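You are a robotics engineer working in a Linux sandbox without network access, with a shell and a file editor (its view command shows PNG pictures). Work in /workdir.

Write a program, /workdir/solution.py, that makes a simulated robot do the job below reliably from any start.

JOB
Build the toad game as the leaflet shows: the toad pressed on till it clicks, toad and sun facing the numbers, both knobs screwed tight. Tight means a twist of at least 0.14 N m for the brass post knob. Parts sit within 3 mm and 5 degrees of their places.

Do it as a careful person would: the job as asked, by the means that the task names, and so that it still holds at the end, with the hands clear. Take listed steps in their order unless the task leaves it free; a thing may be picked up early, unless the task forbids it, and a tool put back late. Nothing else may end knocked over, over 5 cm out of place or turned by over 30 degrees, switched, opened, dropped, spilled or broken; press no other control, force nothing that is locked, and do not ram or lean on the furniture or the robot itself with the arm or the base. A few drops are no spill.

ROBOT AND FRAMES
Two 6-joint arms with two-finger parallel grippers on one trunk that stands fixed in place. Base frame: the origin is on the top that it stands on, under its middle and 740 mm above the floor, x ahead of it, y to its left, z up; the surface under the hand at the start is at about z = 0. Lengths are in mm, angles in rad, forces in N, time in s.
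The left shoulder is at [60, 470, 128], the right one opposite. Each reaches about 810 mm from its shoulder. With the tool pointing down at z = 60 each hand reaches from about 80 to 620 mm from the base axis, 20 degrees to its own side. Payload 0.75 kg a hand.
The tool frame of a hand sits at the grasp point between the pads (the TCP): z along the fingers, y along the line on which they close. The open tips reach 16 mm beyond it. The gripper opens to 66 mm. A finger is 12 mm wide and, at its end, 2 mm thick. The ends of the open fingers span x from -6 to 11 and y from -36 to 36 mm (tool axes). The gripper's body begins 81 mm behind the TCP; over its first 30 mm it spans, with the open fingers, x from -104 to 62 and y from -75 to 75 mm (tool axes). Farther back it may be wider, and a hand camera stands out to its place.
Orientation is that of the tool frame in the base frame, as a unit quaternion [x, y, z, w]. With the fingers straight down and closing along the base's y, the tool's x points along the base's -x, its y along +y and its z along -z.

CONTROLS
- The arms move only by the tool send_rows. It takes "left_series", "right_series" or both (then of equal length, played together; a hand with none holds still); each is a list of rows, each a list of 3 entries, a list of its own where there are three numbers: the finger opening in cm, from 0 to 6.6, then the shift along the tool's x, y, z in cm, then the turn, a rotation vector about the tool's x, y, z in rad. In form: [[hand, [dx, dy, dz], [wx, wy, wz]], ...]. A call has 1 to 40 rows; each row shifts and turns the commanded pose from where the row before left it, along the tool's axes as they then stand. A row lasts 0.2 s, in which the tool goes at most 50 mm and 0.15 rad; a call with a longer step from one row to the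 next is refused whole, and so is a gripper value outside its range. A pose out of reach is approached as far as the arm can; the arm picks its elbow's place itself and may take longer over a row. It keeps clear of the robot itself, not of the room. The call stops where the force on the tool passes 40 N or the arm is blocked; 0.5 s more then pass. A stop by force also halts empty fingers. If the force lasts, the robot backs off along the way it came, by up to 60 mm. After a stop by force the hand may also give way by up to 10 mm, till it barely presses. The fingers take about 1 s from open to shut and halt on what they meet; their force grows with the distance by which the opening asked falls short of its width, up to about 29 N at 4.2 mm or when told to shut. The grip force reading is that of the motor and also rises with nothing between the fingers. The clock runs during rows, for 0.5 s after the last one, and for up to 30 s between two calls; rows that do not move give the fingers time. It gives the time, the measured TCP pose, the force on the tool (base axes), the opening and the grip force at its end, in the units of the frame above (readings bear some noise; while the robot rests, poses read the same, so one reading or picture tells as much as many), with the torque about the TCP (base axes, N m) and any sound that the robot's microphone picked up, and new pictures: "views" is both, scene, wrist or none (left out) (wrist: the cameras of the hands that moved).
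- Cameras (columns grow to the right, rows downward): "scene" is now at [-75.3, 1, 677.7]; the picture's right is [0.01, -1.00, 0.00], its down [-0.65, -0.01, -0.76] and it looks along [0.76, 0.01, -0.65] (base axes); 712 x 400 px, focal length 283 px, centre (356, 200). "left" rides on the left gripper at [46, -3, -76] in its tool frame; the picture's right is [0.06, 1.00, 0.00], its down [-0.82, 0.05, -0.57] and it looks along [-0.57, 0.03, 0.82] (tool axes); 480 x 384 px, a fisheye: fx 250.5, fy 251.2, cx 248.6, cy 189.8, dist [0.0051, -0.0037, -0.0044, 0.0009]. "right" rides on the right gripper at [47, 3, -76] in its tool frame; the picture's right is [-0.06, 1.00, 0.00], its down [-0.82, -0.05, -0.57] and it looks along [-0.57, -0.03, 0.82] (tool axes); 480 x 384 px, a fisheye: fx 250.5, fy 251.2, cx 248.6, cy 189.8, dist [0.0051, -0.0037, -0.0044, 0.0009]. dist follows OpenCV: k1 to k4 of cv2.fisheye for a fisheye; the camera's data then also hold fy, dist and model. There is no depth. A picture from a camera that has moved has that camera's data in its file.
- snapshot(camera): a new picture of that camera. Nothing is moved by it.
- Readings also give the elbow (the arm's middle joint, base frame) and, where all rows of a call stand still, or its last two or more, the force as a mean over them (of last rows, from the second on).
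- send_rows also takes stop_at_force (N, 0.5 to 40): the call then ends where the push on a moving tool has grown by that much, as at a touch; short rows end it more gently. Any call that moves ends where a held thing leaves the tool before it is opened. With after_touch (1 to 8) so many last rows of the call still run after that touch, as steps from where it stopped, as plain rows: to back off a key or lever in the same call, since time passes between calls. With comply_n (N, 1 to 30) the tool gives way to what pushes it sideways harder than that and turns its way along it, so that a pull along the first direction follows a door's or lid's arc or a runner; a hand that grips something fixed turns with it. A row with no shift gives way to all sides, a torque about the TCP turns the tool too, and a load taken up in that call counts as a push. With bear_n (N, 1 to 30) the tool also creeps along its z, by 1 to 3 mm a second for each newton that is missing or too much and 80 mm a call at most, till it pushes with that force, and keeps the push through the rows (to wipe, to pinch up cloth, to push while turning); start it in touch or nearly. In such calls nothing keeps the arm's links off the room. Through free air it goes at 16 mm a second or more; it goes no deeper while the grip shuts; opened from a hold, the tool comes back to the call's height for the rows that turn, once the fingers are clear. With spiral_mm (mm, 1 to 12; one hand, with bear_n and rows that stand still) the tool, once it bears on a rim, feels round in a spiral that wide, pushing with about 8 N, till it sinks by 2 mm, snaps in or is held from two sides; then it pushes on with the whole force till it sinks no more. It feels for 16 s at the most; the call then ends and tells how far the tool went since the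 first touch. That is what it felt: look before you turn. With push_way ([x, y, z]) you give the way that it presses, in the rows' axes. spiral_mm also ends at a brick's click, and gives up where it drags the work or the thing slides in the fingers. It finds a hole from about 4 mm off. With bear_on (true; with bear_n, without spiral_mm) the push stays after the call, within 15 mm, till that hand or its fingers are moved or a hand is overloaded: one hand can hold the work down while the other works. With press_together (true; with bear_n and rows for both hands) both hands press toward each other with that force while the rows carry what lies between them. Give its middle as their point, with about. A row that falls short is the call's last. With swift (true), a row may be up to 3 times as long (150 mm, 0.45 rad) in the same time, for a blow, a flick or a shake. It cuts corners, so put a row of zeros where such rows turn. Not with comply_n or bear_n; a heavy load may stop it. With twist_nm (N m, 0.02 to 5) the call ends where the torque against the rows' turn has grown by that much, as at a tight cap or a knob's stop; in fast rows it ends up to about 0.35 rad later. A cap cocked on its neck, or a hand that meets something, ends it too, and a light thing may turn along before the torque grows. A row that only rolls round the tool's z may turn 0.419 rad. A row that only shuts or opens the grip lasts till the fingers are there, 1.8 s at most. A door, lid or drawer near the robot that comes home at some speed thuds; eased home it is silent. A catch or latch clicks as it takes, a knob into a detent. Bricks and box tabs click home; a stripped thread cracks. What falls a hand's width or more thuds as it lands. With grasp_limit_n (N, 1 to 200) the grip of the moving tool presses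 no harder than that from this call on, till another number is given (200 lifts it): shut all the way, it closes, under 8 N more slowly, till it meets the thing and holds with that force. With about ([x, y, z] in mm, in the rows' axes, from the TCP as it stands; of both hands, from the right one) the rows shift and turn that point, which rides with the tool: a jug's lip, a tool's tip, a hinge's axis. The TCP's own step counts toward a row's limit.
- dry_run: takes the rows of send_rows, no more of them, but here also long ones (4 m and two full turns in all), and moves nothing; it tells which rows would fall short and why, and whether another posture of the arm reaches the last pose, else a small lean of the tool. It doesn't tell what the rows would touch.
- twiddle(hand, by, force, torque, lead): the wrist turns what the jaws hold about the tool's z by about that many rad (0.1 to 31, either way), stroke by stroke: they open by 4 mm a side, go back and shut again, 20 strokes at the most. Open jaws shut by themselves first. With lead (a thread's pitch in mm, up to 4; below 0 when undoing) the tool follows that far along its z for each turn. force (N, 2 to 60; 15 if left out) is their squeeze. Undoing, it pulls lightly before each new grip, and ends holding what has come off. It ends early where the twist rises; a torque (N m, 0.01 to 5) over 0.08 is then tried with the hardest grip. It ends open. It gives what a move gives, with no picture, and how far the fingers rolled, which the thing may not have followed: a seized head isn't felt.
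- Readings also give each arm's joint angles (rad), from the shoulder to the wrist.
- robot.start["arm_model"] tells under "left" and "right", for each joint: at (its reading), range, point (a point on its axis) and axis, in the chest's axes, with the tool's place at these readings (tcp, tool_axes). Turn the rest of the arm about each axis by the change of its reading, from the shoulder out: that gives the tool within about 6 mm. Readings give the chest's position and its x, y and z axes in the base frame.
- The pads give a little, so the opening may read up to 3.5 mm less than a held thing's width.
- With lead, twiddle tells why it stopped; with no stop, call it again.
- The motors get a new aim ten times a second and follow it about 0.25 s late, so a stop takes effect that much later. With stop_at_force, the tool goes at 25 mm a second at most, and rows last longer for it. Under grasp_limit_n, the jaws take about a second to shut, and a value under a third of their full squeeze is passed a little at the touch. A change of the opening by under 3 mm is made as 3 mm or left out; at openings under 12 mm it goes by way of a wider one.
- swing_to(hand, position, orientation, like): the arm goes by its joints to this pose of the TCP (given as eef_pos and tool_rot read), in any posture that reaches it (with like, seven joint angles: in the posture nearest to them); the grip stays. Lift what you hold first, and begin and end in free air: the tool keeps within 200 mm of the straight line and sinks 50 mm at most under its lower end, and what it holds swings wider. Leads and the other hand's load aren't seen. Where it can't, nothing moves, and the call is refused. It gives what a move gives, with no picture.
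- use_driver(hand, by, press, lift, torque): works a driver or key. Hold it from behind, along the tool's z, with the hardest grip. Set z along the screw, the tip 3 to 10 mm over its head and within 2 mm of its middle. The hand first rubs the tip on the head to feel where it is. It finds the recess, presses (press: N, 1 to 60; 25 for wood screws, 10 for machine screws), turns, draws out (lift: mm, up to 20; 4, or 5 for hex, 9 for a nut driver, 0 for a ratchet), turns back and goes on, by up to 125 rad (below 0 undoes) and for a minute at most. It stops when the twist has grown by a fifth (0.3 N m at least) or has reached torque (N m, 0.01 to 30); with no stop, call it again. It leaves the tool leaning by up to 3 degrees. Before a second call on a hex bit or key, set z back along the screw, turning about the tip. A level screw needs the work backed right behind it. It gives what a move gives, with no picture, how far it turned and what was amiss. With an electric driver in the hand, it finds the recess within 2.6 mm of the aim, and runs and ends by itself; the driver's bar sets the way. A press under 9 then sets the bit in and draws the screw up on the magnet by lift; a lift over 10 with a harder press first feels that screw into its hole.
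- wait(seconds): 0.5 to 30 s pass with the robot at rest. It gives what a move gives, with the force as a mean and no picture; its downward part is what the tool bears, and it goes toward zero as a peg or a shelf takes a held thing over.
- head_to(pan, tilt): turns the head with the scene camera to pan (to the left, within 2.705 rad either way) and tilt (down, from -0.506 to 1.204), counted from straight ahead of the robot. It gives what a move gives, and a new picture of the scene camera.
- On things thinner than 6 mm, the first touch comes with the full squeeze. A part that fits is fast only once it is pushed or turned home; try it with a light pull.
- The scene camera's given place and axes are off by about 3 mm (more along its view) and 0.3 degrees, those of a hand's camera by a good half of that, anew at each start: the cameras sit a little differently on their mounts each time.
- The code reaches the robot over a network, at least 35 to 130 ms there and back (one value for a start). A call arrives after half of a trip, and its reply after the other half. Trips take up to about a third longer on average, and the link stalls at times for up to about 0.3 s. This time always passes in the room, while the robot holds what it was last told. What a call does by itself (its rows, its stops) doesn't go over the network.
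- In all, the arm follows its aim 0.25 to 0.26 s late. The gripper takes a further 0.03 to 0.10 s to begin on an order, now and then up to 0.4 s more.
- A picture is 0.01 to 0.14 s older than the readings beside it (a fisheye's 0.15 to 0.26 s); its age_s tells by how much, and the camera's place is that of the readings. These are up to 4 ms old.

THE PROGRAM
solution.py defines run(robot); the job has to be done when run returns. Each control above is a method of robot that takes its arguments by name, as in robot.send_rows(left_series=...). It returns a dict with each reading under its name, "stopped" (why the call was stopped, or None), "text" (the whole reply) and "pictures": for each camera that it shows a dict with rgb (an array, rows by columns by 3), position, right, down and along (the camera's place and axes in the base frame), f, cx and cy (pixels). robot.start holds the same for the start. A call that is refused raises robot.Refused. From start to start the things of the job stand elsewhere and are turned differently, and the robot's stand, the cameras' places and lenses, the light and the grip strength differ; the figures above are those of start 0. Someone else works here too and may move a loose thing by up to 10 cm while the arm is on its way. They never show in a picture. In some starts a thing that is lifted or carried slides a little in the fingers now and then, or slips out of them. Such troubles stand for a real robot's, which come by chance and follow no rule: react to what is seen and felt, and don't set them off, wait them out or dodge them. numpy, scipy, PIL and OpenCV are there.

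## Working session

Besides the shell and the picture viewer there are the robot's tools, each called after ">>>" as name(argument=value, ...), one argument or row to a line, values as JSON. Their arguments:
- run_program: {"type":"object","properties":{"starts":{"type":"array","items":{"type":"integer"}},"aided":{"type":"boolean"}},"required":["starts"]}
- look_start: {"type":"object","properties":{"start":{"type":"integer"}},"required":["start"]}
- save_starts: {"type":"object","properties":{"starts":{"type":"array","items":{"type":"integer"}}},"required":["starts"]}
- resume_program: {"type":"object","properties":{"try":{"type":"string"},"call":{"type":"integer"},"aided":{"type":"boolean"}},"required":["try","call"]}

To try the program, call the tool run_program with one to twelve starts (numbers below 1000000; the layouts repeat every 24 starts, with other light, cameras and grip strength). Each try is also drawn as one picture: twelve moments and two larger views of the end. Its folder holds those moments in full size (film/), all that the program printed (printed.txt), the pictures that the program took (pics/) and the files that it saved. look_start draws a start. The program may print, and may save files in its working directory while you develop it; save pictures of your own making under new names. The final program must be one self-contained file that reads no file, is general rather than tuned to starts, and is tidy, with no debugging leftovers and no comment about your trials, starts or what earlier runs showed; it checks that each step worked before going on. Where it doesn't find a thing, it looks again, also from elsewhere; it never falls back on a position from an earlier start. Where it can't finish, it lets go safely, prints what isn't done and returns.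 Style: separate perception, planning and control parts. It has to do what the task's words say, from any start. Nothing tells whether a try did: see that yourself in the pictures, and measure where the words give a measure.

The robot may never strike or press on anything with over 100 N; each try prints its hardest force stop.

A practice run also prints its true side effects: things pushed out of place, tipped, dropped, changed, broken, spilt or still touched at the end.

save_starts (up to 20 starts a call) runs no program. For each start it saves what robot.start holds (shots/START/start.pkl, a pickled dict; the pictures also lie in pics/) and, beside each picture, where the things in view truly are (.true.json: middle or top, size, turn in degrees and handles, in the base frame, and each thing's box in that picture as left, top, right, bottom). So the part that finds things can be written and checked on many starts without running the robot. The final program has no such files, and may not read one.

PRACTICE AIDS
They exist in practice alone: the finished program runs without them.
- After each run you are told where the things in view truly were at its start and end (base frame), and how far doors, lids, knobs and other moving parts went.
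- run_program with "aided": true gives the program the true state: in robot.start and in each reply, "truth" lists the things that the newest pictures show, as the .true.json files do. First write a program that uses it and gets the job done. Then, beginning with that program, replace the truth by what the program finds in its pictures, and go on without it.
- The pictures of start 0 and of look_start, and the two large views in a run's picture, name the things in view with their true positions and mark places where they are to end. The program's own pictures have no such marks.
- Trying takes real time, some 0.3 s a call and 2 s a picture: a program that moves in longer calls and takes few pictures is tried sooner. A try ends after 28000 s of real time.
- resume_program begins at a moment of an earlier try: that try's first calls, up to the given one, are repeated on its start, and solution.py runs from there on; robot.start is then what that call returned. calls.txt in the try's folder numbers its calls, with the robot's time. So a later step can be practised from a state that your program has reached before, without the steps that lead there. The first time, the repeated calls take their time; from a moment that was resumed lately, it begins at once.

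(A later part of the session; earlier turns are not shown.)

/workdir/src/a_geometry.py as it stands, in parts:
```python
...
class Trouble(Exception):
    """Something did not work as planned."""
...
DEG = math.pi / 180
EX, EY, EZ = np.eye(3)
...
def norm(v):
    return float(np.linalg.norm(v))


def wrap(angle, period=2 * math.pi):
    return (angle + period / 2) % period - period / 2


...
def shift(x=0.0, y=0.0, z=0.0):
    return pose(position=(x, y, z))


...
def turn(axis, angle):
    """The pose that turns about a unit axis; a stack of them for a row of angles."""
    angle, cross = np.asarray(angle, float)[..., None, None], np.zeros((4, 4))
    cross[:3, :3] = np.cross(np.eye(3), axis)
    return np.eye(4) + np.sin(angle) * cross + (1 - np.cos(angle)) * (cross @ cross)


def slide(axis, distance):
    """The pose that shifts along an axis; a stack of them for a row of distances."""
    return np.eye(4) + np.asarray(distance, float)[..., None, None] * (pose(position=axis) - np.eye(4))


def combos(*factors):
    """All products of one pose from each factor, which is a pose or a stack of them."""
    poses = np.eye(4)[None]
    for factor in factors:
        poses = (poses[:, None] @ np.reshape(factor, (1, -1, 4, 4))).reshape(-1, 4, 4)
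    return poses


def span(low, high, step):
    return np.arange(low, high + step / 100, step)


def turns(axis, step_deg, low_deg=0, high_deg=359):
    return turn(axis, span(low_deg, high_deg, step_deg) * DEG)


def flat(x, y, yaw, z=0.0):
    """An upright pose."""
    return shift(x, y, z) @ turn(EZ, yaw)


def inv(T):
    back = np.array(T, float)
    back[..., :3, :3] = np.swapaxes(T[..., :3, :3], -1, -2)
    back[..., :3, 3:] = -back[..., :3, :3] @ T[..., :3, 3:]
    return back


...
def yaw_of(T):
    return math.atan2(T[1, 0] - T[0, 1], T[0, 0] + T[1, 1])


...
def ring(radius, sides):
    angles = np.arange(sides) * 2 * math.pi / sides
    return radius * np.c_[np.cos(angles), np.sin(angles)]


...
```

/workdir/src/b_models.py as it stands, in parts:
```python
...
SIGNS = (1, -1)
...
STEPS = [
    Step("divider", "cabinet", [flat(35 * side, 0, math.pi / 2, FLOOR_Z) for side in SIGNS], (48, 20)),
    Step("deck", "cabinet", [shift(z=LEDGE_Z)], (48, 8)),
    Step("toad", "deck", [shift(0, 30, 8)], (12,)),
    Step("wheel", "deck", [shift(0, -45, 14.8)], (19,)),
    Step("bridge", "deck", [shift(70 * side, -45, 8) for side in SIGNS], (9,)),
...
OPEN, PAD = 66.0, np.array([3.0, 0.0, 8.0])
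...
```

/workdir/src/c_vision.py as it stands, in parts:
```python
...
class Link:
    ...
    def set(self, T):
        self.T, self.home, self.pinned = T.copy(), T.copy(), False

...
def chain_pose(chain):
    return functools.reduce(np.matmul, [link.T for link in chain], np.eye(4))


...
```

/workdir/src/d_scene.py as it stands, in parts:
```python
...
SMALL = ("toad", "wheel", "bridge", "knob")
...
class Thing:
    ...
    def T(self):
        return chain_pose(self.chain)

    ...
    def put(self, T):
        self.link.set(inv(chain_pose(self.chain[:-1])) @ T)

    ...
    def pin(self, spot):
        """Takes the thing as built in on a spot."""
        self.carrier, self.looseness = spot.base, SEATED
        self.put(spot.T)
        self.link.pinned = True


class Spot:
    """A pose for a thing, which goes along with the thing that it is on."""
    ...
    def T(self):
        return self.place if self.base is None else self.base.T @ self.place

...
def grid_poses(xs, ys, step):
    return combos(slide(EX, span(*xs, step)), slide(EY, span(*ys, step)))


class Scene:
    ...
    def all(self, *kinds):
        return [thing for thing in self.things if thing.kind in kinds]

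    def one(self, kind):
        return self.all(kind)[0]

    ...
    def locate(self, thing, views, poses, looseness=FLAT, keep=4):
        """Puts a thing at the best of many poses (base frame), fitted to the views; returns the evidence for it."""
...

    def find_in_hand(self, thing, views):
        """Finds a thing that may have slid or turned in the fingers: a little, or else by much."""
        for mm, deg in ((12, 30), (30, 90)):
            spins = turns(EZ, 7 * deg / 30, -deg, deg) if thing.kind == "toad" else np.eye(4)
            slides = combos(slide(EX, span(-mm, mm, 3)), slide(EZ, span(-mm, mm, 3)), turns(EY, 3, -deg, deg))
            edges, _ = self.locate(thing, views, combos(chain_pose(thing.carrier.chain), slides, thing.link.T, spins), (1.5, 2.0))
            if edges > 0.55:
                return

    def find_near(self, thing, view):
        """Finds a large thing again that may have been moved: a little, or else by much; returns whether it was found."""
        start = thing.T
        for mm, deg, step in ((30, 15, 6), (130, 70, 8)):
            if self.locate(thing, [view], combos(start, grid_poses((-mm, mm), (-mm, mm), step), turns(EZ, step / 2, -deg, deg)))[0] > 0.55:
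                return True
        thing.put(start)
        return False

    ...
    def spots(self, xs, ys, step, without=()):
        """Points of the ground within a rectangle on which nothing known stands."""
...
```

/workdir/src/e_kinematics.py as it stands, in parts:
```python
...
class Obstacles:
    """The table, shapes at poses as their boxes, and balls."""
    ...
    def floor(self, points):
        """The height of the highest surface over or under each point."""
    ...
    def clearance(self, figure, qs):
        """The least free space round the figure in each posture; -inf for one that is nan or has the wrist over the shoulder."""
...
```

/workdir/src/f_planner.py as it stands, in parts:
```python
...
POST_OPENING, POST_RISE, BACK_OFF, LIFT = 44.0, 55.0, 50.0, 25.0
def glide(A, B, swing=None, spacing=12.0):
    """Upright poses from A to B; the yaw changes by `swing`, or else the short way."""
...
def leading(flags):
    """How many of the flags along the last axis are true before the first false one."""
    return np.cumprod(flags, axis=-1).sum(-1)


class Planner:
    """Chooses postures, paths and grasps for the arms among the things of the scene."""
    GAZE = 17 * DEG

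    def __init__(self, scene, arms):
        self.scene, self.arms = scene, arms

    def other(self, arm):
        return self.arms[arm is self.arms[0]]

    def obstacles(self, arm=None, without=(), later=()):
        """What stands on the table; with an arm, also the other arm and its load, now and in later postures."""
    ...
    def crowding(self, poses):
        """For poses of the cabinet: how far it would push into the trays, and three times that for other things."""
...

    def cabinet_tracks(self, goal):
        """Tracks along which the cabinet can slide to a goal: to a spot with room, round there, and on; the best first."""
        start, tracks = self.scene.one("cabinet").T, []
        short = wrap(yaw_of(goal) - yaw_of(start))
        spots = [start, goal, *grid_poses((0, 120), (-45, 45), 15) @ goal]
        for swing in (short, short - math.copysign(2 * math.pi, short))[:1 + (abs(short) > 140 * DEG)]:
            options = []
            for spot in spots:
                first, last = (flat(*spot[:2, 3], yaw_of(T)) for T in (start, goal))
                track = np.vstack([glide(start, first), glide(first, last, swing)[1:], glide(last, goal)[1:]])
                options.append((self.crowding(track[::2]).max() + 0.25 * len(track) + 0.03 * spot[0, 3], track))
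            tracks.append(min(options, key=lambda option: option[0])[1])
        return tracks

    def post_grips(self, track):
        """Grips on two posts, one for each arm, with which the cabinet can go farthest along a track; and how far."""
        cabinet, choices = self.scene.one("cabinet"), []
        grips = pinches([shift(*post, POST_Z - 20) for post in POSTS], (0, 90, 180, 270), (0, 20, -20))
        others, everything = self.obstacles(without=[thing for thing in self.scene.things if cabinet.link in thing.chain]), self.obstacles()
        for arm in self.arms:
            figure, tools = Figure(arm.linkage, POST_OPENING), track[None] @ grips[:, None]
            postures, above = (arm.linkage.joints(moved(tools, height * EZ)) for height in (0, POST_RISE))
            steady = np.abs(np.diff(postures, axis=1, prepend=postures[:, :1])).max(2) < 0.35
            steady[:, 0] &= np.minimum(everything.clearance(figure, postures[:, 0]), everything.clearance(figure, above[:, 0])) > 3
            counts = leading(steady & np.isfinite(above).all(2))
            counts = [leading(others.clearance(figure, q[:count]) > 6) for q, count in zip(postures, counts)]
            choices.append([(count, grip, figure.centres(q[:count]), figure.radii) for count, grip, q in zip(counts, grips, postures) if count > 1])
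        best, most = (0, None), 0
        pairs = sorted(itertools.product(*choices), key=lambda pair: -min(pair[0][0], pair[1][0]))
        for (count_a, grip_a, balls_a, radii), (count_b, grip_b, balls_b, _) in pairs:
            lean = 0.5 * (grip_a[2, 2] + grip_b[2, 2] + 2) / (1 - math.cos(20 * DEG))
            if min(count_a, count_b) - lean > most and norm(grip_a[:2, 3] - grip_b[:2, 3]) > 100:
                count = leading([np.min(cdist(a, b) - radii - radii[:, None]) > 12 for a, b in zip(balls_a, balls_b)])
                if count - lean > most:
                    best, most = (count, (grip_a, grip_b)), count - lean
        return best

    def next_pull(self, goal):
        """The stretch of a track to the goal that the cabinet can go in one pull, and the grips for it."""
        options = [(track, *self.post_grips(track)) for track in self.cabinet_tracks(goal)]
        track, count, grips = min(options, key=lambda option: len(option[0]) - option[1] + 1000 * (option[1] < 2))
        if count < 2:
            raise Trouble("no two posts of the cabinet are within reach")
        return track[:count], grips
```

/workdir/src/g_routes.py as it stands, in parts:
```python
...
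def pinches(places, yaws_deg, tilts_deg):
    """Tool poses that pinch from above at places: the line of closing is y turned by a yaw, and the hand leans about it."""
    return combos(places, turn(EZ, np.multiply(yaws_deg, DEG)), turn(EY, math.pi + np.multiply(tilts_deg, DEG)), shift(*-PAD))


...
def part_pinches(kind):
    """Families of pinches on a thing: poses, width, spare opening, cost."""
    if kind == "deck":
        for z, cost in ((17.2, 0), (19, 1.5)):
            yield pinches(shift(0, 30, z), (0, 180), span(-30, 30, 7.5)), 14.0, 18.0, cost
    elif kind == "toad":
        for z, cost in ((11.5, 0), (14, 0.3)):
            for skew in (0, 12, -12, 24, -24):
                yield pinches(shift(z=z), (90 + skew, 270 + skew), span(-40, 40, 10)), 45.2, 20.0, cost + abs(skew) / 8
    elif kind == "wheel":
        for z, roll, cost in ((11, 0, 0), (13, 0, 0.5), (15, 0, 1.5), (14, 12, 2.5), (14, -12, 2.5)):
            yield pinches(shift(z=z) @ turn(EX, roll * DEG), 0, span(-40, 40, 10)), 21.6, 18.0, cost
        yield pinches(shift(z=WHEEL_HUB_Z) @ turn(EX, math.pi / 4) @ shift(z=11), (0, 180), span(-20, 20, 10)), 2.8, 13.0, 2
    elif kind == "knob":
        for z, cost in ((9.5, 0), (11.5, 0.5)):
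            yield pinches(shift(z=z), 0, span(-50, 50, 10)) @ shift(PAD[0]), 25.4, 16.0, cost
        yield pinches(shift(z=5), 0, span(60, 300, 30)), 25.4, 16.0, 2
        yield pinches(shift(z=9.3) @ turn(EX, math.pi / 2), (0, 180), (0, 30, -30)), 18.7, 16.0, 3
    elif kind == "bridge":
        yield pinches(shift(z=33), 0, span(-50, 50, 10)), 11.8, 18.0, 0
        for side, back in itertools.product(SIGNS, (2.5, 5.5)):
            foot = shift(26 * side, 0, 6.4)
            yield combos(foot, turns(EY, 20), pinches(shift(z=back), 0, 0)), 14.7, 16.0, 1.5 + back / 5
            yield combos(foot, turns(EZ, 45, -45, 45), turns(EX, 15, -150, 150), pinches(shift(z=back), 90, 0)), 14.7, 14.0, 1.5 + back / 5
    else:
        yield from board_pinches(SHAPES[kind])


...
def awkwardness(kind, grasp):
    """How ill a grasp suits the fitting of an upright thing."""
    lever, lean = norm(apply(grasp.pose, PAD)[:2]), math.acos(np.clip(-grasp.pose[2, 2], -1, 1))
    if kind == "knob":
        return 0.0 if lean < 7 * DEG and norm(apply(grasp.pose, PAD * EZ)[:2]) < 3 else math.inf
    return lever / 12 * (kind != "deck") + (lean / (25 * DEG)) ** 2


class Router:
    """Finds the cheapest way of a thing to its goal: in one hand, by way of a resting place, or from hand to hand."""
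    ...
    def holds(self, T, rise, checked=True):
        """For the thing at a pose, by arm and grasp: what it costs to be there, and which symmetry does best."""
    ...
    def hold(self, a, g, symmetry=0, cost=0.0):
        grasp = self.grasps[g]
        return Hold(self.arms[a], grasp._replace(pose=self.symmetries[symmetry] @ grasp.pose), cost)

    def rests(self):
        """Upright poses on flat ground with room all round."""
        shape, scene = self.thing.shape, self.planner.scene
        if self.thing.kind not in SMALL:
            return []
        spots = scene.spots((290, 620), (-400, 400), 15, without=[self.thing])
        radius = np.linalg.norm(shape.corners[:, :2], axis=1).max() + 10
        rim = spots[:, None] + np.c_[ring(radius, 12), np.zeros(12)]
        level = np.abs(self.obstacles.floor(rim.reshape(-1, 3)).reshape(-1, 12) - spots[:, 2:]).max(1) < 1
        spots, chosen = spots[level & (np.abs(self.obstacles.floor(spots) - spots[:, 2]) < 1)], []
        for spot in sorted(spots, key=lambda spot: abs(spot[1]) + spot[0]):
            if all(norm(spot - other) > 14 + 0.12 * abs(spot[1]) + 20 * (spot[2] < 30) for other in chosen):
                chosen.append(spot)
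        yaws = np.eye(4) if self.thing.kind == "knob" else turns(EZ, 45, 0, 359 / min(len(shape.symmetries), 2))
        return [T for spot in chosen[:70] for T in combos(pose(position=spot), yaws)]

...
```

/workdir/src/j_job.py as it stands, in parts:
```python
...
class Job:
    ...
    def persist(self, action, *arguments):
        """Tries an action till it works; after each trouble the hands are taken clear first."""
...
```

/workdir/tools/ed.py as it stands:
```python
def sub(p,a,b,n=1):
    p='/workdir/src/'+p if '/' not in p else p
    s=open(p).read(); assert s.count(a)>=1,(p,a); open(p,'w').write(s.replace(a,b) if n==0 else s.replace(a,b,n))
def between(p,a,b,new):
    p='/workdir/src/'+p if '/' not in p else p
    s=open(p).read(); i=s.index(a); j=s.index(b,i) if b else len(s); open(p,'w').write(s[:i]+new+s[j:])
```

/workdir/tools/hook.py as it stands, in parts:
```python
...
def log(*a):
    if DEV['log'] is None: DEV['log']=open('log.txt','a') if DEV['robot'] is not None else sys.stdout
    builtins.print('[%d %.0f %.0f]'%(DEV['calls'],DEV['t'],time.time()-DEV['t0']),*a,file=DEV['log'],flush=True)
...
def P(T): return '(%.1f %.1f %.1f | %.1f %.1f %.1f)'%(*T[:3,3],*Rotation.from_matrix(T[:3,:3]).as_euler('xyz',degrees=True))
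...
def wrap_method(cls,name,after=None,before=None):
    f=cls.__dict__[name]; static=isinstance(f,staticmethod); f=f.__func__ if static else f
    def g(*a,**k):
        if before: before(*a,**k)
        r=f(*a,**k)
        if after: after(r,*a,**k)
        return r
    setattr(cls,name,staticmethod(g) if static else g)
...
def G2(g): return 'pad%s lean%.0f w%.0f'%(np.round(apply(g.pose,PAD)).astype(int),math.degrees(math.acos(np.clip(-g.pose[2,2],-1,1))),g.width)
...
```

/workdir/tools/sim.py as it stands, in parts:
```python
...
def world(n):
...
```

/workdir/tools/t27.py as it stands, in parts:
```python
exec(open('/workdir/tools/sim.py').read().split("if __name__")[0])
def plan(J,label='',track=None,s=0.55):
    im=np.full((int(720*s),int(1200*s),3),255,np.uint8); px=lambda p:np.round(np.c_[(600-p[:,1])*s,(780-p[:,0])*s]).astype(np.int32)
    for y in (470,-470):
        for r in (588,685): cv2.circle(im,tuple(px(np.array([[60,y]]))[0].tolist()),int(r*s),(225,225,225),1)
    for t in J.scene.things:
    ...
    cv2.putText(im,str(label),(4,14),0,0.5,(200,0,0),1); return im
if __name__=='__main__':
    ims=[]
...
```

View /workdir/view/a.png

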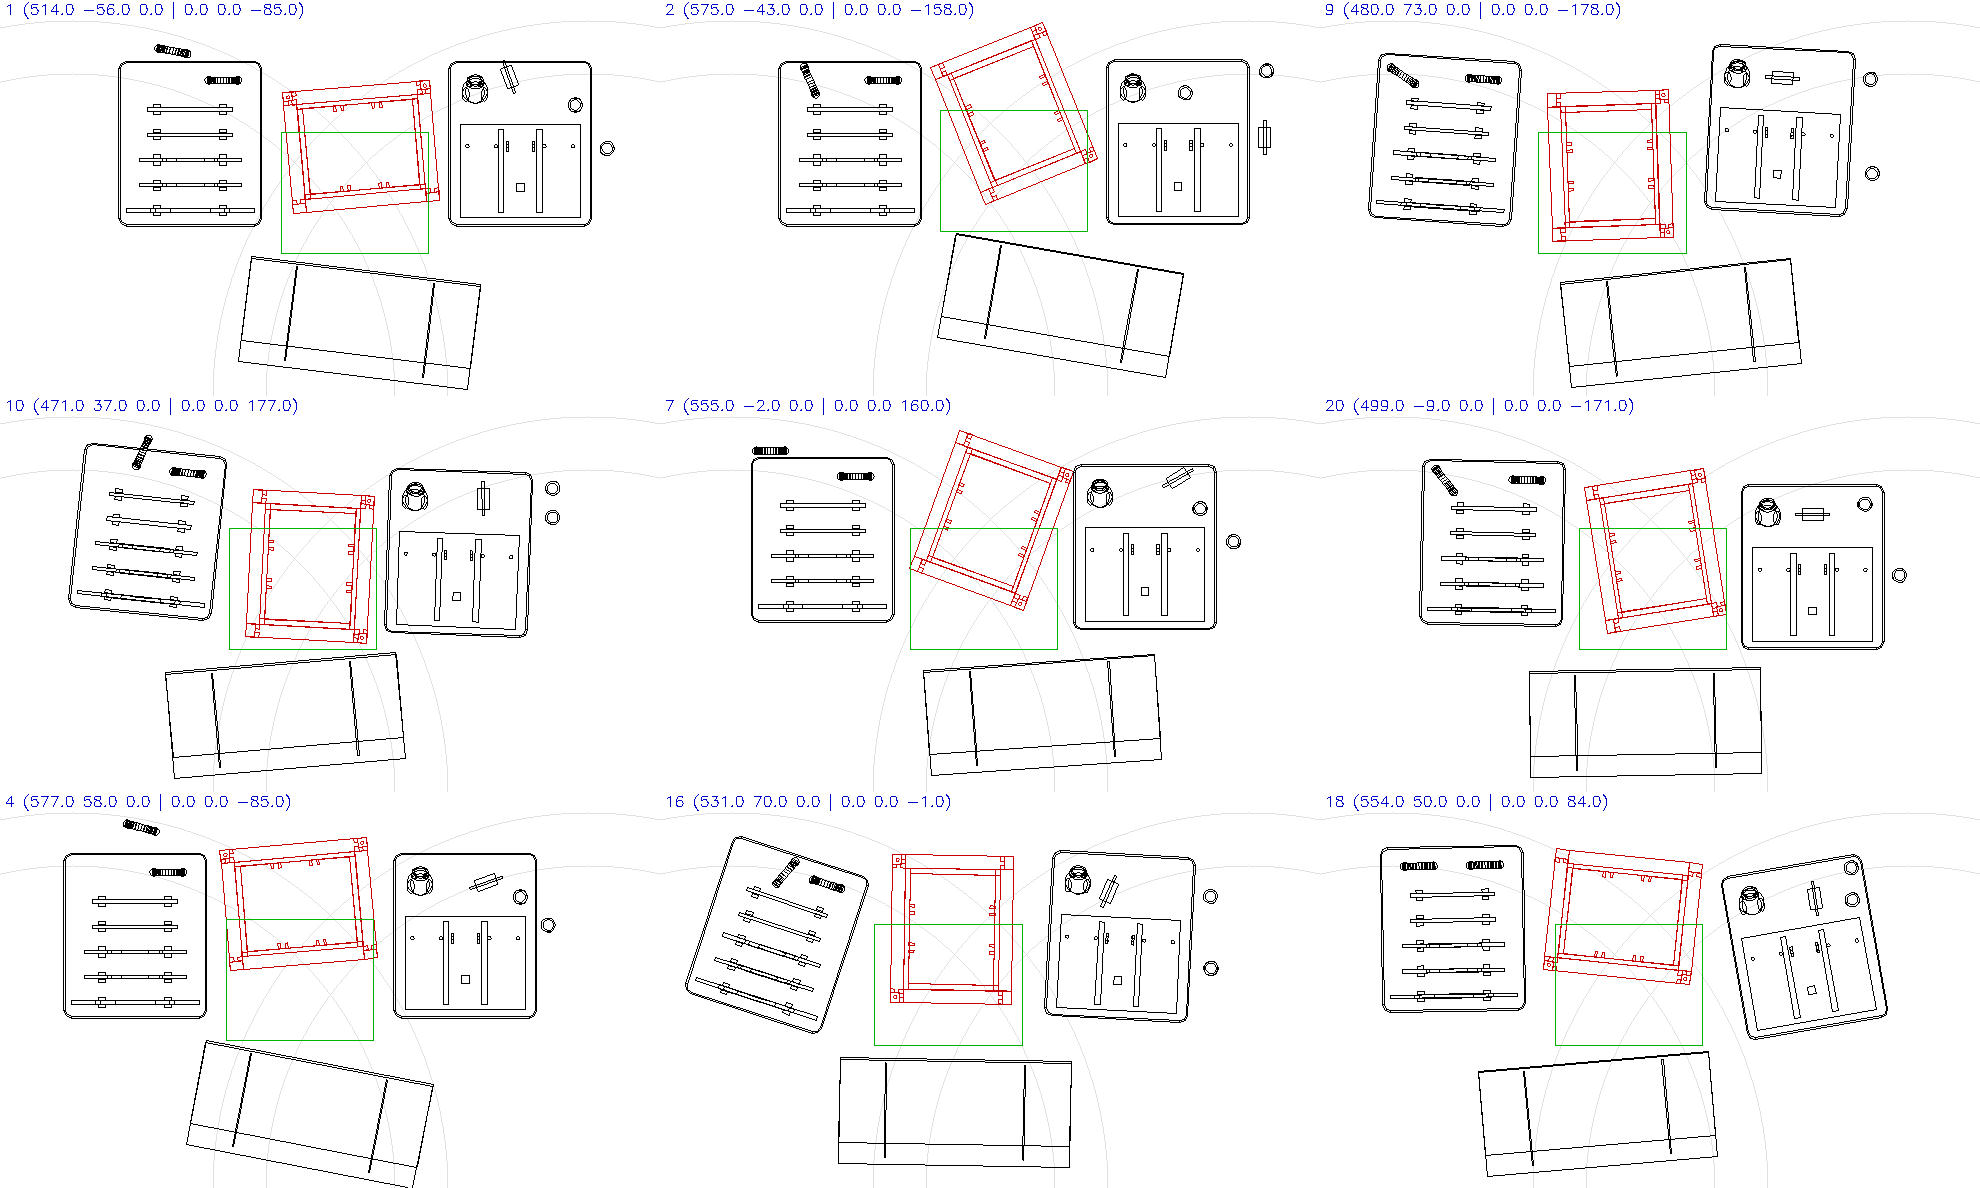

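```bash
cd /workdir; cat > /tmp/e4.py <<'EOF'
exec(open('/workdir/tools/ed.py').read())
between('f_planner.py','    def cabinet_tracks','    def post_grips','''    def cabinet_tracks(self, goal):
        """Tracks along which the cabinet may slide to a goal: to a spot with room, round there, and on; by their cost."""
        start, options = self.scene.one("cabinet").T, []
        short = wrap(yaw_of(goal) - yaw_of(start))
        swings = (short, short - math.copysign(2 * math.pi, short))[:1 + (abs(short) > 140 * DEG)]
        for swing, spot in itertools.product(swings, [start, goal, *grid_poses((0, 120), (-45, 45), 15) @ goal]):
            first, last = (flat(*spot[:2, 3], yaw_of(T)) for T in (start, goal))
            track = np.vstack([glide(start, first), glide(first, last, swing)[1:], glide(last, goal)[1:]])
            options.append((self.crowding(track[::2]).max() + 0.25 * len(track) + 0.03 * spot[0, 3], track))
        return sorted(options, key=lambda option: option[0])

''')
sub('f_planner.py','''(0, 90, 180, 270), (0, 20, -20))
        others, everything = self.obstacles(without=[thing for thing in self.scene.things if cabinet.link in thing.chain]), self.obstacles()
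''','''(0, 90, 180, 270), (0, 20, -20, 35, -35))
        carried = [thing for thing in self.scene.things if cabinet.link in thing.chain]
        others, own = self.obstacles(without=carried), Obstacles([(thing.shape, track[0] @ inv(cabinet.T) @ thing.T) for thing in carried])
''')
sub('f_planner.py','''np.minimum(everything.clearance(figure, postures[:, 0]), everything.clearance(figure, above[:, 0])) > 3''','''np.minimum(own.clearance(figure, postures[:, 0]), own.clearance(figure, above[:, 0])) > 3''')
between('f_planner.py','    def next_pull',None,'''    def pulls_along(self, track):
        """The pulls, each a stretch and its grips, that take the cabinet along a track; None if it would get stuck."""
        count, grips = self.post_grips(track)
        if count == len(track):
            return [(track, grips)]
        later = self.pulls_along(track[count - 1:]) if count > 3 else None
        return later and [(track[:count], grips), *later]

    def next_pull(self, goal):
        """The first pull on the cabinet's best way to a goal."""
        best, least = None, math.inf
        for cost, track in self.cabinet_tracks(goal):
            if cost + self.PULL_COST * (best is not None and len(best) - 1) > least:
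                break
            pulls = self.pulls_along(track)
            if pulls and cost + self.PULL_COST * len(pulls) < least:
                best, least = pulls, cost + self.PULL_COST * len(pulls)
        if best is None:
            raise Trouble("there is no way to slide the cabinet to its place")
        return best[0]
''')
sub('f_planner.py','    GAZE = 17 * DEG','    GAZE, PULL_COST = 17 * DEG, 3.0')
EOF
python3 /tmp/e4.py;  (python3 tools/sim.py drag $(seq 0 11) > /tmp/s1.txt 2>&1 &  python3 tools/sim.py drag $(seq 12 23) > /tmp/s2.txt 2>&1; wait); cat /tmp/s1.txt /tmp/s2.txt
```

```text
0 [430.  11.] pull9/c0 | calls 17 pics 4 t 30 cpu 1 
1 [430. -45.] pull23/c6 pull24/c5 pull14/c0 | calls 43 pics 10 t 96 cpu 4 
2 [470. -43.] pull19/c1 pull20/c15 | calls 30 pics 7 t 66 cpu 1 
3 [430. -44.] pull13/c0 | calls 17 pics 4 t 32 cpu 2 
4 [440.  55.] pull24/c7 pull26/c3 pull11/c0 | calls 41 pics 10 t 74 cpu 4 
5 [430.  56.] pull5/c0 | calls 17 pics 4 t 30 cpu 2 
6 [430.  60.] pull20/c14 pull7/c0 | calls 29 pics 7 t 50 cpu 2 
7 [430.  12.] pull17/c16 pull15/c15 | calls 30 pics 7 t 63 cpu 2 
8 [430. -45.] pull31/c6 | calls 17 pics 4 t 43 cpu 1 
9 [430.  69.] pull13/c0 pull17/c1 | calls 30 pics 7 t 64 cpu 2 
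10 [430.  50.] pull16/c28 pull18/c29 | calls 30 pics 7 t 61 cpu 2 
11 [430.  12.]  | calls 5 pics 1 t 10 cpu 0 
12 [430.   6.] pull6/c0 | calls 17 pics 4 t 31 cpu 2 
13 [430. -44.] pull24/c7 pull7/c0 | calls 30 pics 7 t 62 cpu 2 
14 [430. -43.] pull31/c2 pull5/c0 | calls 30 pics 7 t 61 cpu 2 
15 [430.  54.] pull19/c6 pull8/c0 | calls 29 pics 7 t 47 cpu 2 
16 [430.  76.] pull25/c0 pull10/c0 | calls 29 pics 7 t 52 cpu 2 
17 [430. -50.] pull18/c8 pull17/c3 | calls 30 pics 7 t 61 cpu 1 
18 [430.  40.] pull15/c0 | calls 17 pics 4 t 32 cpu 2 
19 [430. -42.] pull27/c10 pull11/c3 | calls 30 pics 7 t 66 cpu 2 
20 [430.  -4.] pull21/c18 pull14/c12 | calls 30 pics 7 t 66 cpu 3 
21 [430.  13.] pull28/c8 pull6/c1 | calls 30 pics 7 t 57 cpu 2 
22 [430. -45.] pull6/c0 | calls 17 pics 4 t 30 cpu 1 
23 [430. -42.] pull20/c1 pull9/c0 | calls 29 pics 7 t 56 cpu 3 
```

```bash
cd /workdir; cat > tools/all.sh <<'EOF'
(python3 tools/sim.py $(seq 0 2 23) > /tmp/s1.txt 2>&1 &  python3 tools/sim.py $(seq 1 2 23) > /tmp/s2.txt 2>&1; wait); cat /tmp/s1.txt /tmp/s2.txt | sort -n | sed -E 's/(room[0-9.]+ )(room[0-9.]+ )+/\1../g; s/pull[0-9]+\/c[0-9]+ //g; s/Trouble: there is no way to bring the/NOWAY/g; s/ to its place//g'
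EOF
bash tools/all.sh
```

```text
0 [430.  11.] divi:L divi:L divi:Rh deck:R toad:R whee:R brid:L brid:L sun :L side:L side:L side:Rh knob:R knob:R knob:L knob:L | calls 596 pics 199 t 938 cpu 41 
1 [430. -45.] divi:L divi:L divi:Rh deck:R toad:R whee:R brid:L !!NOWAY bridge. !!NOWAY bridge. STOP | calls 256 pics 105 t 399 cpu 16 
2 [470. -43.] divi:L divi:L divi:Rh deck:R toad:R whee:R brid:L brid:L brid:R sun :L side:L side:L side:Rh knob:R room2.7 knob:R knob:L knob:L | calls 628 pics 206 t 1015 cpu 42 
3 [430. -44.] divi:L divi:L divi:Rh deck:R toad:R whee:R brid:L brid:L brid:R sun :L side:L side:L side:Rh knob:R knob:R knob:L knob:L | calls 618 pics 203 t 1002 cpu 54 
4 [440.  55.] divi:L divi:L deck:R toad:R whee:R whee:L brid:L !!NOWAY bridge. !!NOWAY bridge. STOP | calls 261 pics 107 t 403 cpu 15 
5 [430.  56.] divi:L divi:L deck:R toad:R whee:R brid:L brid:L sun :L side:L side:L side:Rh knob:R knob:R knob:L knob:L | calls 588 pics 197 t 940 cpu 37 
6 [430.  60.] divi:L divi:L deck:R toad:R whee:R whee:L brid:L brid:L sun :L side:L side:L side:Rh knob:R knob:R knob:L knob:L | calls 620 pics 204 t 999 cpu 37 
7 [430.  12.] divi:L divi:L deck:R toad:R whee:R brid:L !!NOWAY bridge. !!NOWAY bridge. STOP | calls 233 pics 100 t 368 cpu 9 
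8 [430. -45.] divi:L divi:L divi:Rh deck:R toad:R whee:R brid:L brid:L brid:R sun :L side:L side:L side:Rh knob:R knob:L knob:L | calls 514 pics 183 t 817 cpu 33 
9 [430.  69.] divi:L divi:L deck:R toad:R toad:L whee:R whee:L brid:L brid:L brid:L sun :L side:L side:L side:Rh knob:R knob:R knob:L knob:L | calls 650 pics 212 t 1049 cpu 53 
10 [430.  50.] divi:L divi:L deck:R toad:R whee:R brid:L brid:L brid:R sun :L side:L side:L side:Rh knob:R knob:R knob:L knob:L | calls 620 pics 204 t 989 cpu 45 
11 [430.  12.] divi:L divi:L divi:Rh deck:R toad:R whee:R brid:L brid:L sun :L side:L side:L side:Rh knob:R knob:R knob:L knob:L | calls 582 pics 196 t 930 cpu 44 
12 [430.   6.] divi:L divi:L divi:Rh deck:R toad:R toad:R whee:R brid:L brid:L sun :L side:L side:L side:Rh knob:R knob:R knob:L knob:L | calls 613 pics 203 t 988 cpu 53 
13 [430. -44.] divi:L divi:L divi:Rh deck:R toad:R whee:R brid:L brid:L brid:R sun :L side:L side:L side:Rh knob:R knob:R knob:L knob:L | calls 629 pics 206 t 1011 cpu 53 
14 [430. -43.] divi:L divi:L divi:Rh deck:R toad:R whee:R brid:L brid:L brid:R sun :L side:L side:L side:Rh knob:R knob:R knob:L knob:L | calls 627 pics 206 t 994 cpu 44 
15 [430.  54.] divi:L divi:L deck:R toad:R whee:R whee:L brid:L brid:L sun :L side:L side:L side:Rh knob:R knob:R knob:L knob:L | calls 616 pics 204 t 977 cpu 47 
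16 [430.  76.] divi:L divi:L deck:R toad:R whee:R whee:L brid:L brid:L brid:L sun :L side:L side:L side:Rh knob:R knob:R knob:L knob:L | calls 627 pics 208 t 985 cpu 54 
17 [430. -50.] divi:L divi:L divi:Rh deck:R toad:R whee:R brid:L brid:L brid:R sun :L side:L side:L side:Rh knob:R knob:R knob:L knob:L | calls 632 pics 206 t 1028 cpu 51 
18 [430.  40.] divi:L divi:L deck:R toad:R whee:R brid:L brid:L sun :L side:L side:L side:Rh knob:R !!NOWAY knob. !!NOWAY knob. STOP | calls 455 pics 171 t 729 cpu 29 
19 [430. -42.] divi:L divi:L divi:Rh deck:R toad:R brid:L brid:L brid:R sun :L side:L side:L side:Rh knob:R knob:R knob:Lh !!NOWAY knob. knob:Rh knob:R knob:Lh !!NOWAY knob. STOP | calls 530 pics 180 t 868 cpu 62 
20 [430.  -4.] divi:L divi:L deck:R toad:R whee:R brid:L brid:L sun :L side:L side:L side:Rh knob:R knob:R knob:L | calls 585 pics 196 t 954 cpu 30 
21 [430.  13.] divi:L divi:L deck:R toad:R whee:R brid:L brid:L sun :L side:L side:L side:Rh knob:R knob:R knob:L | calls 579 pics 196 t 913 cpu 30 
22 [430. -45.] divi:L divi:L divi:Rh deck:R toad:R whee:R brid:L brid:L brid:R sun :L side:L side:L side:Rh knob:R knob:R knob:L knob:L | calls 612 pics 203 t 954 cpu 43 
23 [430. -42.] divi:L divi:L divi:Rh deck:R toad:R whee:R brid:L brid:L brid:R sun :L side:L side:L side:Rh knob:R knob:R knob:L knob:L | calls 629 pics 206 t 993 cpu 46 
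```

```bash
cd /workdir; cat > /tmp/e5.py <<'EOF'
exec(open('/workdir/tools/ed.py').read())
sub('g_routes.py','''        for side, back in itertools.product(SIGNS, (2.5, 5.5)):''','''        for roll in (15, -15, 28, -28, 40, -40):
            yield pinches(shift(z=33) @ turn(EX, roll * DEG), 0, span(-30, 30, 15)), 12.0, 18.0, (roll / 15) ** 2
        for side, back in itertools.product(SIGNS, (2.5, 5.5)):''')
between('d_scene.py','    def find_in_hand','    def find_near','''    def find_in_hand(self, thing, views):
        """Finds a thing that may have slid or turned in the fingers: a little, by much, or also out of their plane."""
        start, trials = thing.link.T, []
        for mm, deg, step, twist in ((12, 30, 3, 0), (30, 90, 3, 0), (9, 30, 6, 42))[:2 + (thing.kind in SMALL)]:
            spins = turns(EZ, 7 * deg / 30, -deg, deg) if thing.kind == "toad" and not twist else np.eye(4)
            slides = combos(slide(EX, span(-mm, mm, 3)), slide(EZ, span(-mm, mm, 3)), turns(EY, step, -deg, deg),
                            turns(EX, 7, -twist, twist), turns(EZ, 14, -twist, twist))
            edges, _ = self.locate(thing, views, combos(chain_pose(thing.carrier.chain), slides, start, spins), (1.5, 2.0))
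            trials.append((edges, thing.link.T))
            if edges > 0.55:
                break
        thing.link.set(max(trials, key=lambda trial: trial[0])[1])

''')
EOF
python3 /tmp/e5.py; cat > tools/t28.py <<'EOF'
exec(open('/workdir/tools/t27.py').read().rsplit("if __name__",1)[0])
V=True; o=Router.route
def route(s,*a):
    try: return o(s,*a)
    except Trouble:
        if s.thing.kind!=sys.argv[2]: raise
        st,_=s.holds(s.thing.T,LIFT); su,_=s.holds(s.thing.T,LIFT,False); en,_=s.holds(s.goal,s.depth+15); en+=[awkwardness(s.thing.kind,g) for g in s.grasps]; R=s.rests()
        builtins.print('FAIL',s.thing.kind,P(s.thing.T),s.thing.held,'starts',np.isfinite(st).sum(1),np.isfinite(su).sum(1),'ends',np.isfinite(en).sum(1),'rests',len(R),len(s.grasps))
        raise
Router.route=route
wrap_method(Router,'route',lambda r,s,*a:s.thing.kind==sys.argv[2] and log('ROUTE',s.thing.kind,r.hold.arm.side,r.way,'%.1f'%r.cost,G2(r.hold.grasp),P(r.target),r.taker and G2(r.taker.grasp)))
J,R=world(int(sys.argv[1])); cab=J.scene.one('cabinet'); cab.put(J.site)
for st in STEPS:
    if st.kind==sys.argv[2]: break
    for t,p in zip(J.scene.all(st.kind),st.places): b=J.scene.one(st.base); t.pin(Spot(b,b.T@p))
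try:
    while J.open_places[st.kind]: J.persist(J.build_in,st)
except Trouble: pass
EOF
for a in "1 bridge" "4 bridge" "7 bridge" "18 knob" "19 knob"; do echo == $a; python3 tools/t28.py $a | cut -c1-170; done
```

```text
== 1 bridge
[0 0 0] ROUTE bridge left fit 4.6 pad[ 0  0 33] lean33 w12 (475.0 25.0 66.0 | 0.0 0.0 90.0) None
[0 0 1] ROUTE bridge left rest 11.4 pad[ 0  0 33] lean33 w12 (365.0 20.0 66.0 | 0.0 0.0 90.0) None
[0 0 1] ROUTE bridge left fit 7.1 pad[ 0  0 33] lean31 w12 (475.0 25.0 66.0 | 0.0 0.0 -90.0) None
[0 0 2] ROUTE bridge left rest 14.0 pad[ 0  0 33] lean31 w12 (365.0 20.0 66.0 | 0.0 0.0 -90.0) None
[0 0 2] ROUTE bridge left fit 4.6 pad[ 0  0 33] lean33 w12 (475.0 25.0 66.0 | 0.0 0.0 90.0) None
    brid:L pad[ 0  0 33] lean33 w12(635.0 195.0 5.0 | 0.0 0.0 90.0)
[0 0 2] ROUTE bridge left fit 2.4 pad[ 0  0 33] lean33 w12 (475.0 25.0 66.0 | 0.0 0.0 90.0) None
[0 0 4] ROUTE bridge left rest 14.0 pad[ 0  0 33] lean31 w12 (365.0 20.0 66.0 | 0.0 0.0 -90.0) None
    brid:L pad[ 0  0 33] lean31 w12(688.0 287.0 0.0 | 0.0 0.0 79.0)
[0 0 5] ROUTE bridge left rest 9.1 pad[ 0  0 33] lean31 w12 (365.0 20.0 66.0 | 0.0 0.0 90.0) None
[0 0 5] ROUTE bridge right fit 1.7 pad[ 0  0 33] lean20 w12 (475.0 -115.0 66.0 | 0.0 0.0 -90.0) None
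    brid:R pad[ 0  0 33] lean20 w12(365.0 20.0 66.0 | 0.0 0.0 90.0)
[0 0 6] ROUTE bridge right fit 1.1 pad[ 0  0 33] lean20 w12 (475.0 -115.0 66.0 | 0.0 0.0 90.0) None
== 4 bridge
[0 0 0] ROUTE bridge left fit 2.7 pad[ 0  0 33] lean21 w12 (485.0 125.0 66.0 | 0.0 0.0 90.0) None
[0 0 0] ROUTE bridge left fit 4.9 pad[ 0  0 33] lean33 w12 (485.0 -15.0 66.0 | 0.0 0.0 90.0) None
[0 0 0] ROUTE bridge left fit 7.3 pad[ 0  0 33] lean28 w12 (485.0 125.0 66.0 | 0.0 0.0 -90.0) None
[0 0 1] ROUTE bridge left fit 10.2 pad[ 0  0 33] lean31 w12 (485.0 -15.0 66.0 | 0.0 0.0 -90.0) None
[0 0 1] ROUTE bridge left fit 2.7 pad[ 0  0 33] lean21 w12 (485.0 125.0 66.0 | 0.0 0.0 90.0) None
    brid:L pad[ 0  0 33] lean21 w12(635.0 295.0 5.0 | 0.0 0.0 90.0)
[0 0 1] ROUTE bridge left fit 1.0 pad[ 0  0 33] lean21 w12 (485.0 125.0 66.0 | 0.0 0.0 90.0) None
[0 0 2] ROUTE bridge left fit 10.2 pad[ 0  0 33] lean31 w12 (485.0 -15.0 66.0 | 0.0 0.0 -90.0) None
    brid:L pad[ 0  0 33] lean31 w12(716.0 344.0 -1.0 | 0.0 0.0 75.0)
[0 0 2] ROUTE bridge left fit 3.2 pad[ 0  0 33] lean31 w12 (485.0 -15.0 66.0 | 0.0 0.0 90.0) None
== 7 bridge
[0 0 0] ROUTE bridge left fit 3.1 pad[ 0  0 33] lean21 w12 (475.0 82.0 66.0 | 0.0 0.0 90.0) None
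[0 0 0] ROUTE bridge left fit 6.5 pad[ 0  0 33] lean33 w12 (475.0 -58.0 66.0 | 0.0 0.0 90.0) None
[0 0 0] ROUTE bridge left fit 4.4 pad[ 0  0 33] lean21 w12 (475.0 82.0 66.0 | 0.0 0.0 90.0) None
[0 0 1] ROUTE bridge left fit 8.5 pad[ 0  0 33] lean33 w12 (475.0 -58.0 66.0 | 0.0 0.0 90.0) None
[0 0 1] ROUTE bridge left fit 3.1 pad[ 0  0 33] lean21 w12 (475.0 82.0 66.0 | 0.0 0.0 90.0) None
    brid:L pad[ 0  0 33] lean21 w12(635.0 245.0 5.0 | 0.0 0.0 90.0)
[0 0 1] ROUTE bridge left fit 1.1 pad[ 0  0 33] lean21 w12 (475.0 82.0 66.0 | 0.0 0.0 90.0) None
[0 0 2] ROUTE bridge left fit 8.5 pad[ 0  0 33] lean33 w12 (475.0 -58.0 66.0 | 0.0 0.0 90.0) None
    brid:L pad[ 0  0 33] lean33 w12(681.0 400.0 0.0 | 0.0 0.0 -90.0)
[0 0 2] ROUTE bridge left fit 4.4 pad[ 0  0 33] lean33 w12 (475.0 -58.0 66.0 | 0.0 0.0 -90.0) None
== 18 knob
[0 0 3] ROUTE knob right rest 29.2 pad[ 1 -2 13] lean20 w25 (425.0 -10.0 66.0 | 0.0 0.0 -105.0) None
[0 0 3] ROUTE knob right fit 2.7 pad[ 2  2 12] lean0 w25 (329.0 -85.0 106.0 | 0.0 0.0 30.0) None
FAIL knob (643.0 -365.0 5.0 | 0.0 0.0 -85.0) False starts [0 0] [ 0 22] ends [2 0] rests 50 37
FAIL knob (643.0 -365.0 5.0 | 0.0 0.0 -85.0) False starts [0 0] [ 0 22] ends [0 2] rests 50 37
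[0 0 5] ROUTE knob right fit 2.7 pad[ 2  2 12] lean0 w25 (329.0 -85.0 106.0 | 0.0 0.0 30.0) None
    knob:R pad[ 2  2 12] lean0 w25(585.0 -367.0 5.0 | 0.0 0.0 100.0)
[0 0 5] ROUTE knob right fit 0.8 pad[ 2  2 12] lean0 w25 (329.0 -85.0 106.0 | 0.0 0.0 165.0) None
FAIL knob (643.0 -365.0 5.0 | 0.0 0.0 -85.0) False starts [0 0] [ 0 22] ends [2 0] rests 50 37
    !!Trouble: there is no way to bring the knob to its place.
FAIL knob (643.0 -365.0 5.0 | 0.0 0.0 -85.0) False starts [0 0] [ 0 22] ends [2 0] rests 50 37
    !!Trouble: there is no way to bring the knob to its place.
== 19 knob
[0 0 4] ROUTE knob right hand over 33.1 pad[ 3  1 13] lean30 w25 (391.8 2.8 191.4 | 3.3 -21.0 48.4) pad[0 0 9] lean90 w19
[0 0 6] ROUTE knob right rest 13.3 pad[ 3  1 13] lean30 w25 (455.0 -340.0 5.0 | 0.0 0.0 -75.0) None
[0 0 10] ROUTE knob right hand over 31.1 pad[ 2 -2 12] lean10 w25 (390.8 6.6 193.5 | 36.7 -29.6 26.5) pad[0 0 5] lean90 w25
[0 0 10] ROUTE knob right fit 3.0 pad[-1  3 12] lean0 w25 (329.0 -166.6 106.0 | 0.0 0.0 30.0) None
[0 0 10] ROUTE knob right fit 3.0 pad[-1  3 12] lean0 w25 (329.0 -166.6 106.0 | 0.0 0.0 30.0) None
    knob:R pad[-1  3 12] lean0 w25(609.0 -408.0 5.0 | 0.0 0.0 88.0)
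[0 0 10] ROUTE knob right fit 0.6 pad[-1  3 11] lean0 w25 (329.0 -166.6 106.0 | 0.0 0.0 105.0) None
[0 0 15] ROUTE knob right hand over 33.1 pad[ 3  1 13] lean30 w25 (391.8 2.8 191.4 | 3.3 -21.0 48.4) pad[0 0 9] lean90 w19
    knob:R pad[ 3  1 13] lean30 w25(676.0 -505.0 0.0 | 0.0 0.0 -40.0)
[0 0 19] ROUTE knob right hand over 30.5 pad[ 2  1 13] lean30 w25 (391.8 2.8 191.4 | 3.3 -21.0 48.4) pad[0 0 9] lean90 w19
    knob:Lh pad[0 0 9] lean90 w19(391.8 2.8 191.4 | 3.3 -21.0 48.4)
FAIL knob (391.8 2.8 191.4 | 3.3 -21.0 48.4) True starts [14 24] [14 24] ends [2 0] rests 48 38
    !!Trouble: there is no way to bring the knob to its place.
[0 0 21] ROUTE knob left hand over 38.4 pad[0 0 9] lean90 w19 (384.2 -86.7 193.6 | 32.6 -34.5 101.7) pad[ 2  0 13] lean40 w25
    knob:Rh pad[ 2  0 13] lean40 w25(384.2 -86.7 193.6 | 32.6 -34.5 101.7)
[0 0 24] ROUTE knob right rest 38.5 pad[ 2  0 13] lean40 w25 (455.0 -340.0 5.0 | 0.0 0.0 105.0) None
[0 0 28] ROUTE knob right hand over 31.4 pad[ 3  0 13] lean20 w25 (390.0 7.5 194.6 | 52.0 -18.8 13.8) pad[0 0 5] lean90 w25
    knob:R pad[ 3  0 13] lean20 w25(454.9 -340.1 5.0 | 0.0 0.0 105.0)
[0 0 30] ROUTE knob right hand over 29.4 pad[ 3  0 13] lean20 w25 (390.0 7.5 194.6 | 52.0 -18.8 13.8) pad[0 0 5] lean90 w25
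    knob:Lh pad[0 0 5] lean90 w25(390.0 7.5 194.6 | 52.0 -18.8 13.8)
FAIL knob (390.1 7.5 194.6 | 52.0 -18.8 13.8) True starts [13 24] [13 24] ends [2 0] rests 48 38
    !!Trouble: there is no way to bring the knob to its place.
```

```bash
cd /workdir; cat > /tmp/e6.py <<'EOF'
exec(open('/workdir/tools/ed.py').read())
sub('g_routes.py','''        for z, cost in ((9.5, 0), (11.5, 0.5)):
            yield pinches(shift(z=z), 0, span(-50, 50, 10)) @ shift(PAD[0]), 25.4, 16.0, cost
''','''        for z, spare, cost in ((9.5, 16, 0), (11.5, 16, 0.5), (13.5, 9, 3), (15, 9, 6)):
            yield pinches(shift(z=z), 0, span(-50, 50, 10)) @ shift(PAD[0]), 25.4, spare, cost
''')
between('g_routes.py','''        spots = scene.spots((290, 620)''','''        yaws = np.eye(4) if self.thing.kind == "knob"''','''        spots = np.vstack([scene.spots(*area, without=[self.thing]) for area in (((290, 620), (-400, 400), 15), ((340, 560), (-190, 190), 5))])
        radius = np.linalg.norm(shape.corners[:, :2], axis=1).max()
        rims = spots[:, None] + np.c_[np.vstack([ring(radius + extra, 12) for extra in (-radius / 2, 5, 9, 13)]), np.zeros(48)]
        level = np.abs(self.obstacles.floor(rims.reshape(-1, 3)).reshape(-1, 4, 12) - spots[:, 2:, None]).max(2) < 1
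        room, chosen = leading(level), []
        for spot in spots[sorted(np.flatnonzero(room > 1), key=lambda k: abs(spots[k, 1]) + spots[k, 0] - 15 * room[k])]:
            if all(norm(spot - other) > 10 + 0.12 * abs(spot[1]) + 24 * (spot[2] < 30) for other in chosen):
                chosen.append(spot)
''')
EOF
python3 /tmp/e6.py; for a in "18 knob" "19 knob"; do echo == $a; python3 tools/t28.py $a | cut -c1-170; done
```

```text
== 18 knob
[0 0 18] ROUTE knob right rest 28.8 pad[ 1 -2 13] lean20 w25 (425.0 -20.0 66.0 | 0.0 0.0 -105.0) None
[0 0 19] ROUTE knob right fit 2.7 pad[ 2  2 12] lean0 w25 (329.0 -85.0 106.0 | 0.0 0.0 30.0) None
[0 0 36] ROUTE knob right rest 31.6 pad[ 2  2 15] lean30 w25 (425.0 -20.0 66.0 | 0.0 0.0 -90.0) None
[0 0 47] ROUTE knob right rest 15.8 pad[ 2  2 15] lean30 w25 (365.0 -205.0 5.0 | 0.0 0.0 -45.0) None
[0 0 48] ROUTE knob right fit 2.7 pad[ 2  2 12] lean0 w25 (329.0 -85.0 106.0 | 0.0 0.0 30.0) None
    knob:R pad[ 2  2 12] lean0 w25(585.0 -367.0 5.0 | 0.0 0.0 100.0)
[0 0 48] ROUTE knob right fit 0.8 pad[ 2  2 12] lean0 w25 (329.0 -85.0 106.0 | 0.0 0.0 165.0) None
[0 0 68] ROUTE knob right rest 31.6 pad[ 2  2 15] lean30 w25 (425.0 -20.0 66.0 | 0.0 0.0 -90.0) None
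    knob:R pad[ 2  2 15] lean30 w25(643.0 -365.0 5.0 | 0.0 0.0 -85.0)
[0 0 83] ROUTE knob right rest 25.9 pad[ 2  2 15] lean30 w25 (425.0 -20.0 66.0 | 0.0 0.0 45.0) None
[0 0 95] ROUTE knob left rest 13.6 pad[-2 -2 13] lean30 w25 (425.0 350.0 5.0 | 0.0 0.0 60.0) None
    knob:L pad[-2 -2 13] lean30 w25(425.0 -20.0 66.0 | 0.0 0.0 45.0)
[0 0 107] ROUTE knob left rest 10.7 pad[-2 -2 13] lean30 w25 (425.0 350.0 5.0 | 0.0 0.0 15.0) None
[0 0 107] ROUTE knob left fit 1.9 pad[-3  2 12] lean0 w25 (329.0 164.2 106.0 | 0.0 0.0 -30.0) None
    knob:L pad[-3  2 12] lean0 w25(425.0 350.1 5.0 | 0.0 0.0 15.0)
[0 0 108] ROUTE knob left fit 0.6 pad[-3  1 12] lean0 w25 (329.0 164.2 106.0 | 0.0 0.0 -0.0) None
    room2.7
== 19 knob
[0 0 17] ROUTE knob right hand over 33.0 pad[ 3  1 13] lean30 w25 (391.8 2.8 191.4 | 3.3 -21.0 48.4) pad[0 0 9] lean90 w19
[0 0 30] ROUTE knob right rest 13.3 pad[ 3  1 13] lean30 w25 (455.0 -340.0 5.0 | 0.0 0.0 -75.0) None
[0 0 50] ROUTE knob right hand over 30.9 pad[ 2 -2 12] lean10 w25 (390.8 6.6 193.5 | 36.7 -29.6 26.5) pad[0 0 5] lean90 w25
[0 0 51] ROUTE knob right fit 3.0 pad[-1  3 12] lean0 w25 (329.0 -166.6 106.0 | 0.0 0.0 30.0) None
[0 0 51] ROUTE knob right fit 3.0 pad[-1  3 12] lean0 w25 (329.0 -166.6 106.0 | 0.0 0.0 30.0) None
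    knob:R pad[-1  3 12] lean0 w25(609.0 -408.0 5.0 | 0.0 0.0 88.0)
[0 0 52] ROUTE knob right fit 0.6 pad[-1  3 11] lean0 w25 (329.0 -166.6 106.0 | 0.0 0.0 105.0) None
[0 0 74] ROUTE knob right hand over 33.0 pad[ 3  1 13] lean30 w25 (391.8 2.8 191.4 | 3.3 -21.0 48.4) pad[0 0 9] lean90 w19
    knob:R pad[ 3  1 13] lean30 w25(676.0 -505.0 0.0 | 0.0 0.0 -40.0)
[0 0 93] ROUTE knob right hand over 30.4 pad[ 2  1 13] lean30 w25 (391.8 2.8 191.4 | 3.3 -21.0 48.4) pad[0 0 9] lean90 w19
    knob:Lh pad[0 0 9] lean90 w19(391.8 2.8 191.4 | 3.3 -21.0 48.4)
FAIL knob (391.8 2.8 191.4 | 3.3 -21.0 48.4) True starts [26 46] [26 46] ends [4 0] rests 70 60
    !!Trouble: there is no way to bring the knob to its place.
[0 0 117] ROUTE knob left hand over 38.4 pad[0 0 9] lean90 w19 (384.2 -86.7 193.6 | 32.6 -34.5 101.7) pad[ 2  0 13] lean40 w25
    knob:Rh pad[ 2  0 13] lean40 w25(384.2 -86.7 193.6 | 32.6 -34.5 101.7)
[0 0 138] ROUTE knob right rest 38.5 pad[ 2  0 13] lean40 w25 (455.0 -340.0 5.0 | 0.0 0.0 105.0) None
[0 0 160] ROUTE knob right hand over 31.3 pad[ 3  0 13] lean20 w25 (390.0 7.5 194.6 | 52.0 -18.8 13.8) pad[0 0 5] lean90 w25
    knob:R pad[ 3  0 13] lean20 w25(454.9 -340.1 5.0 | 0.0 0.0 105.0)
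[0 0 179] ROUTE knob right hand over 29.2 pad[ 3  0 13] lean20 w25 (390.0 7.5 194.6 | 52.0 -18.8 13.8) pad[0 0 5] lean90 w25
    knob:Lh pad[0 0 5] lean90 w25(390.0 7.5 194.6 | 52.0 -18.8 13.8)
FAIL knob (390.1 7.5 194.6 | 52.0 -18.8 13.8) True starts [13 46] [13 46] ends [4 0] rests 70 60
    !!Trouble: there is no way to bring the knob to its place.
```

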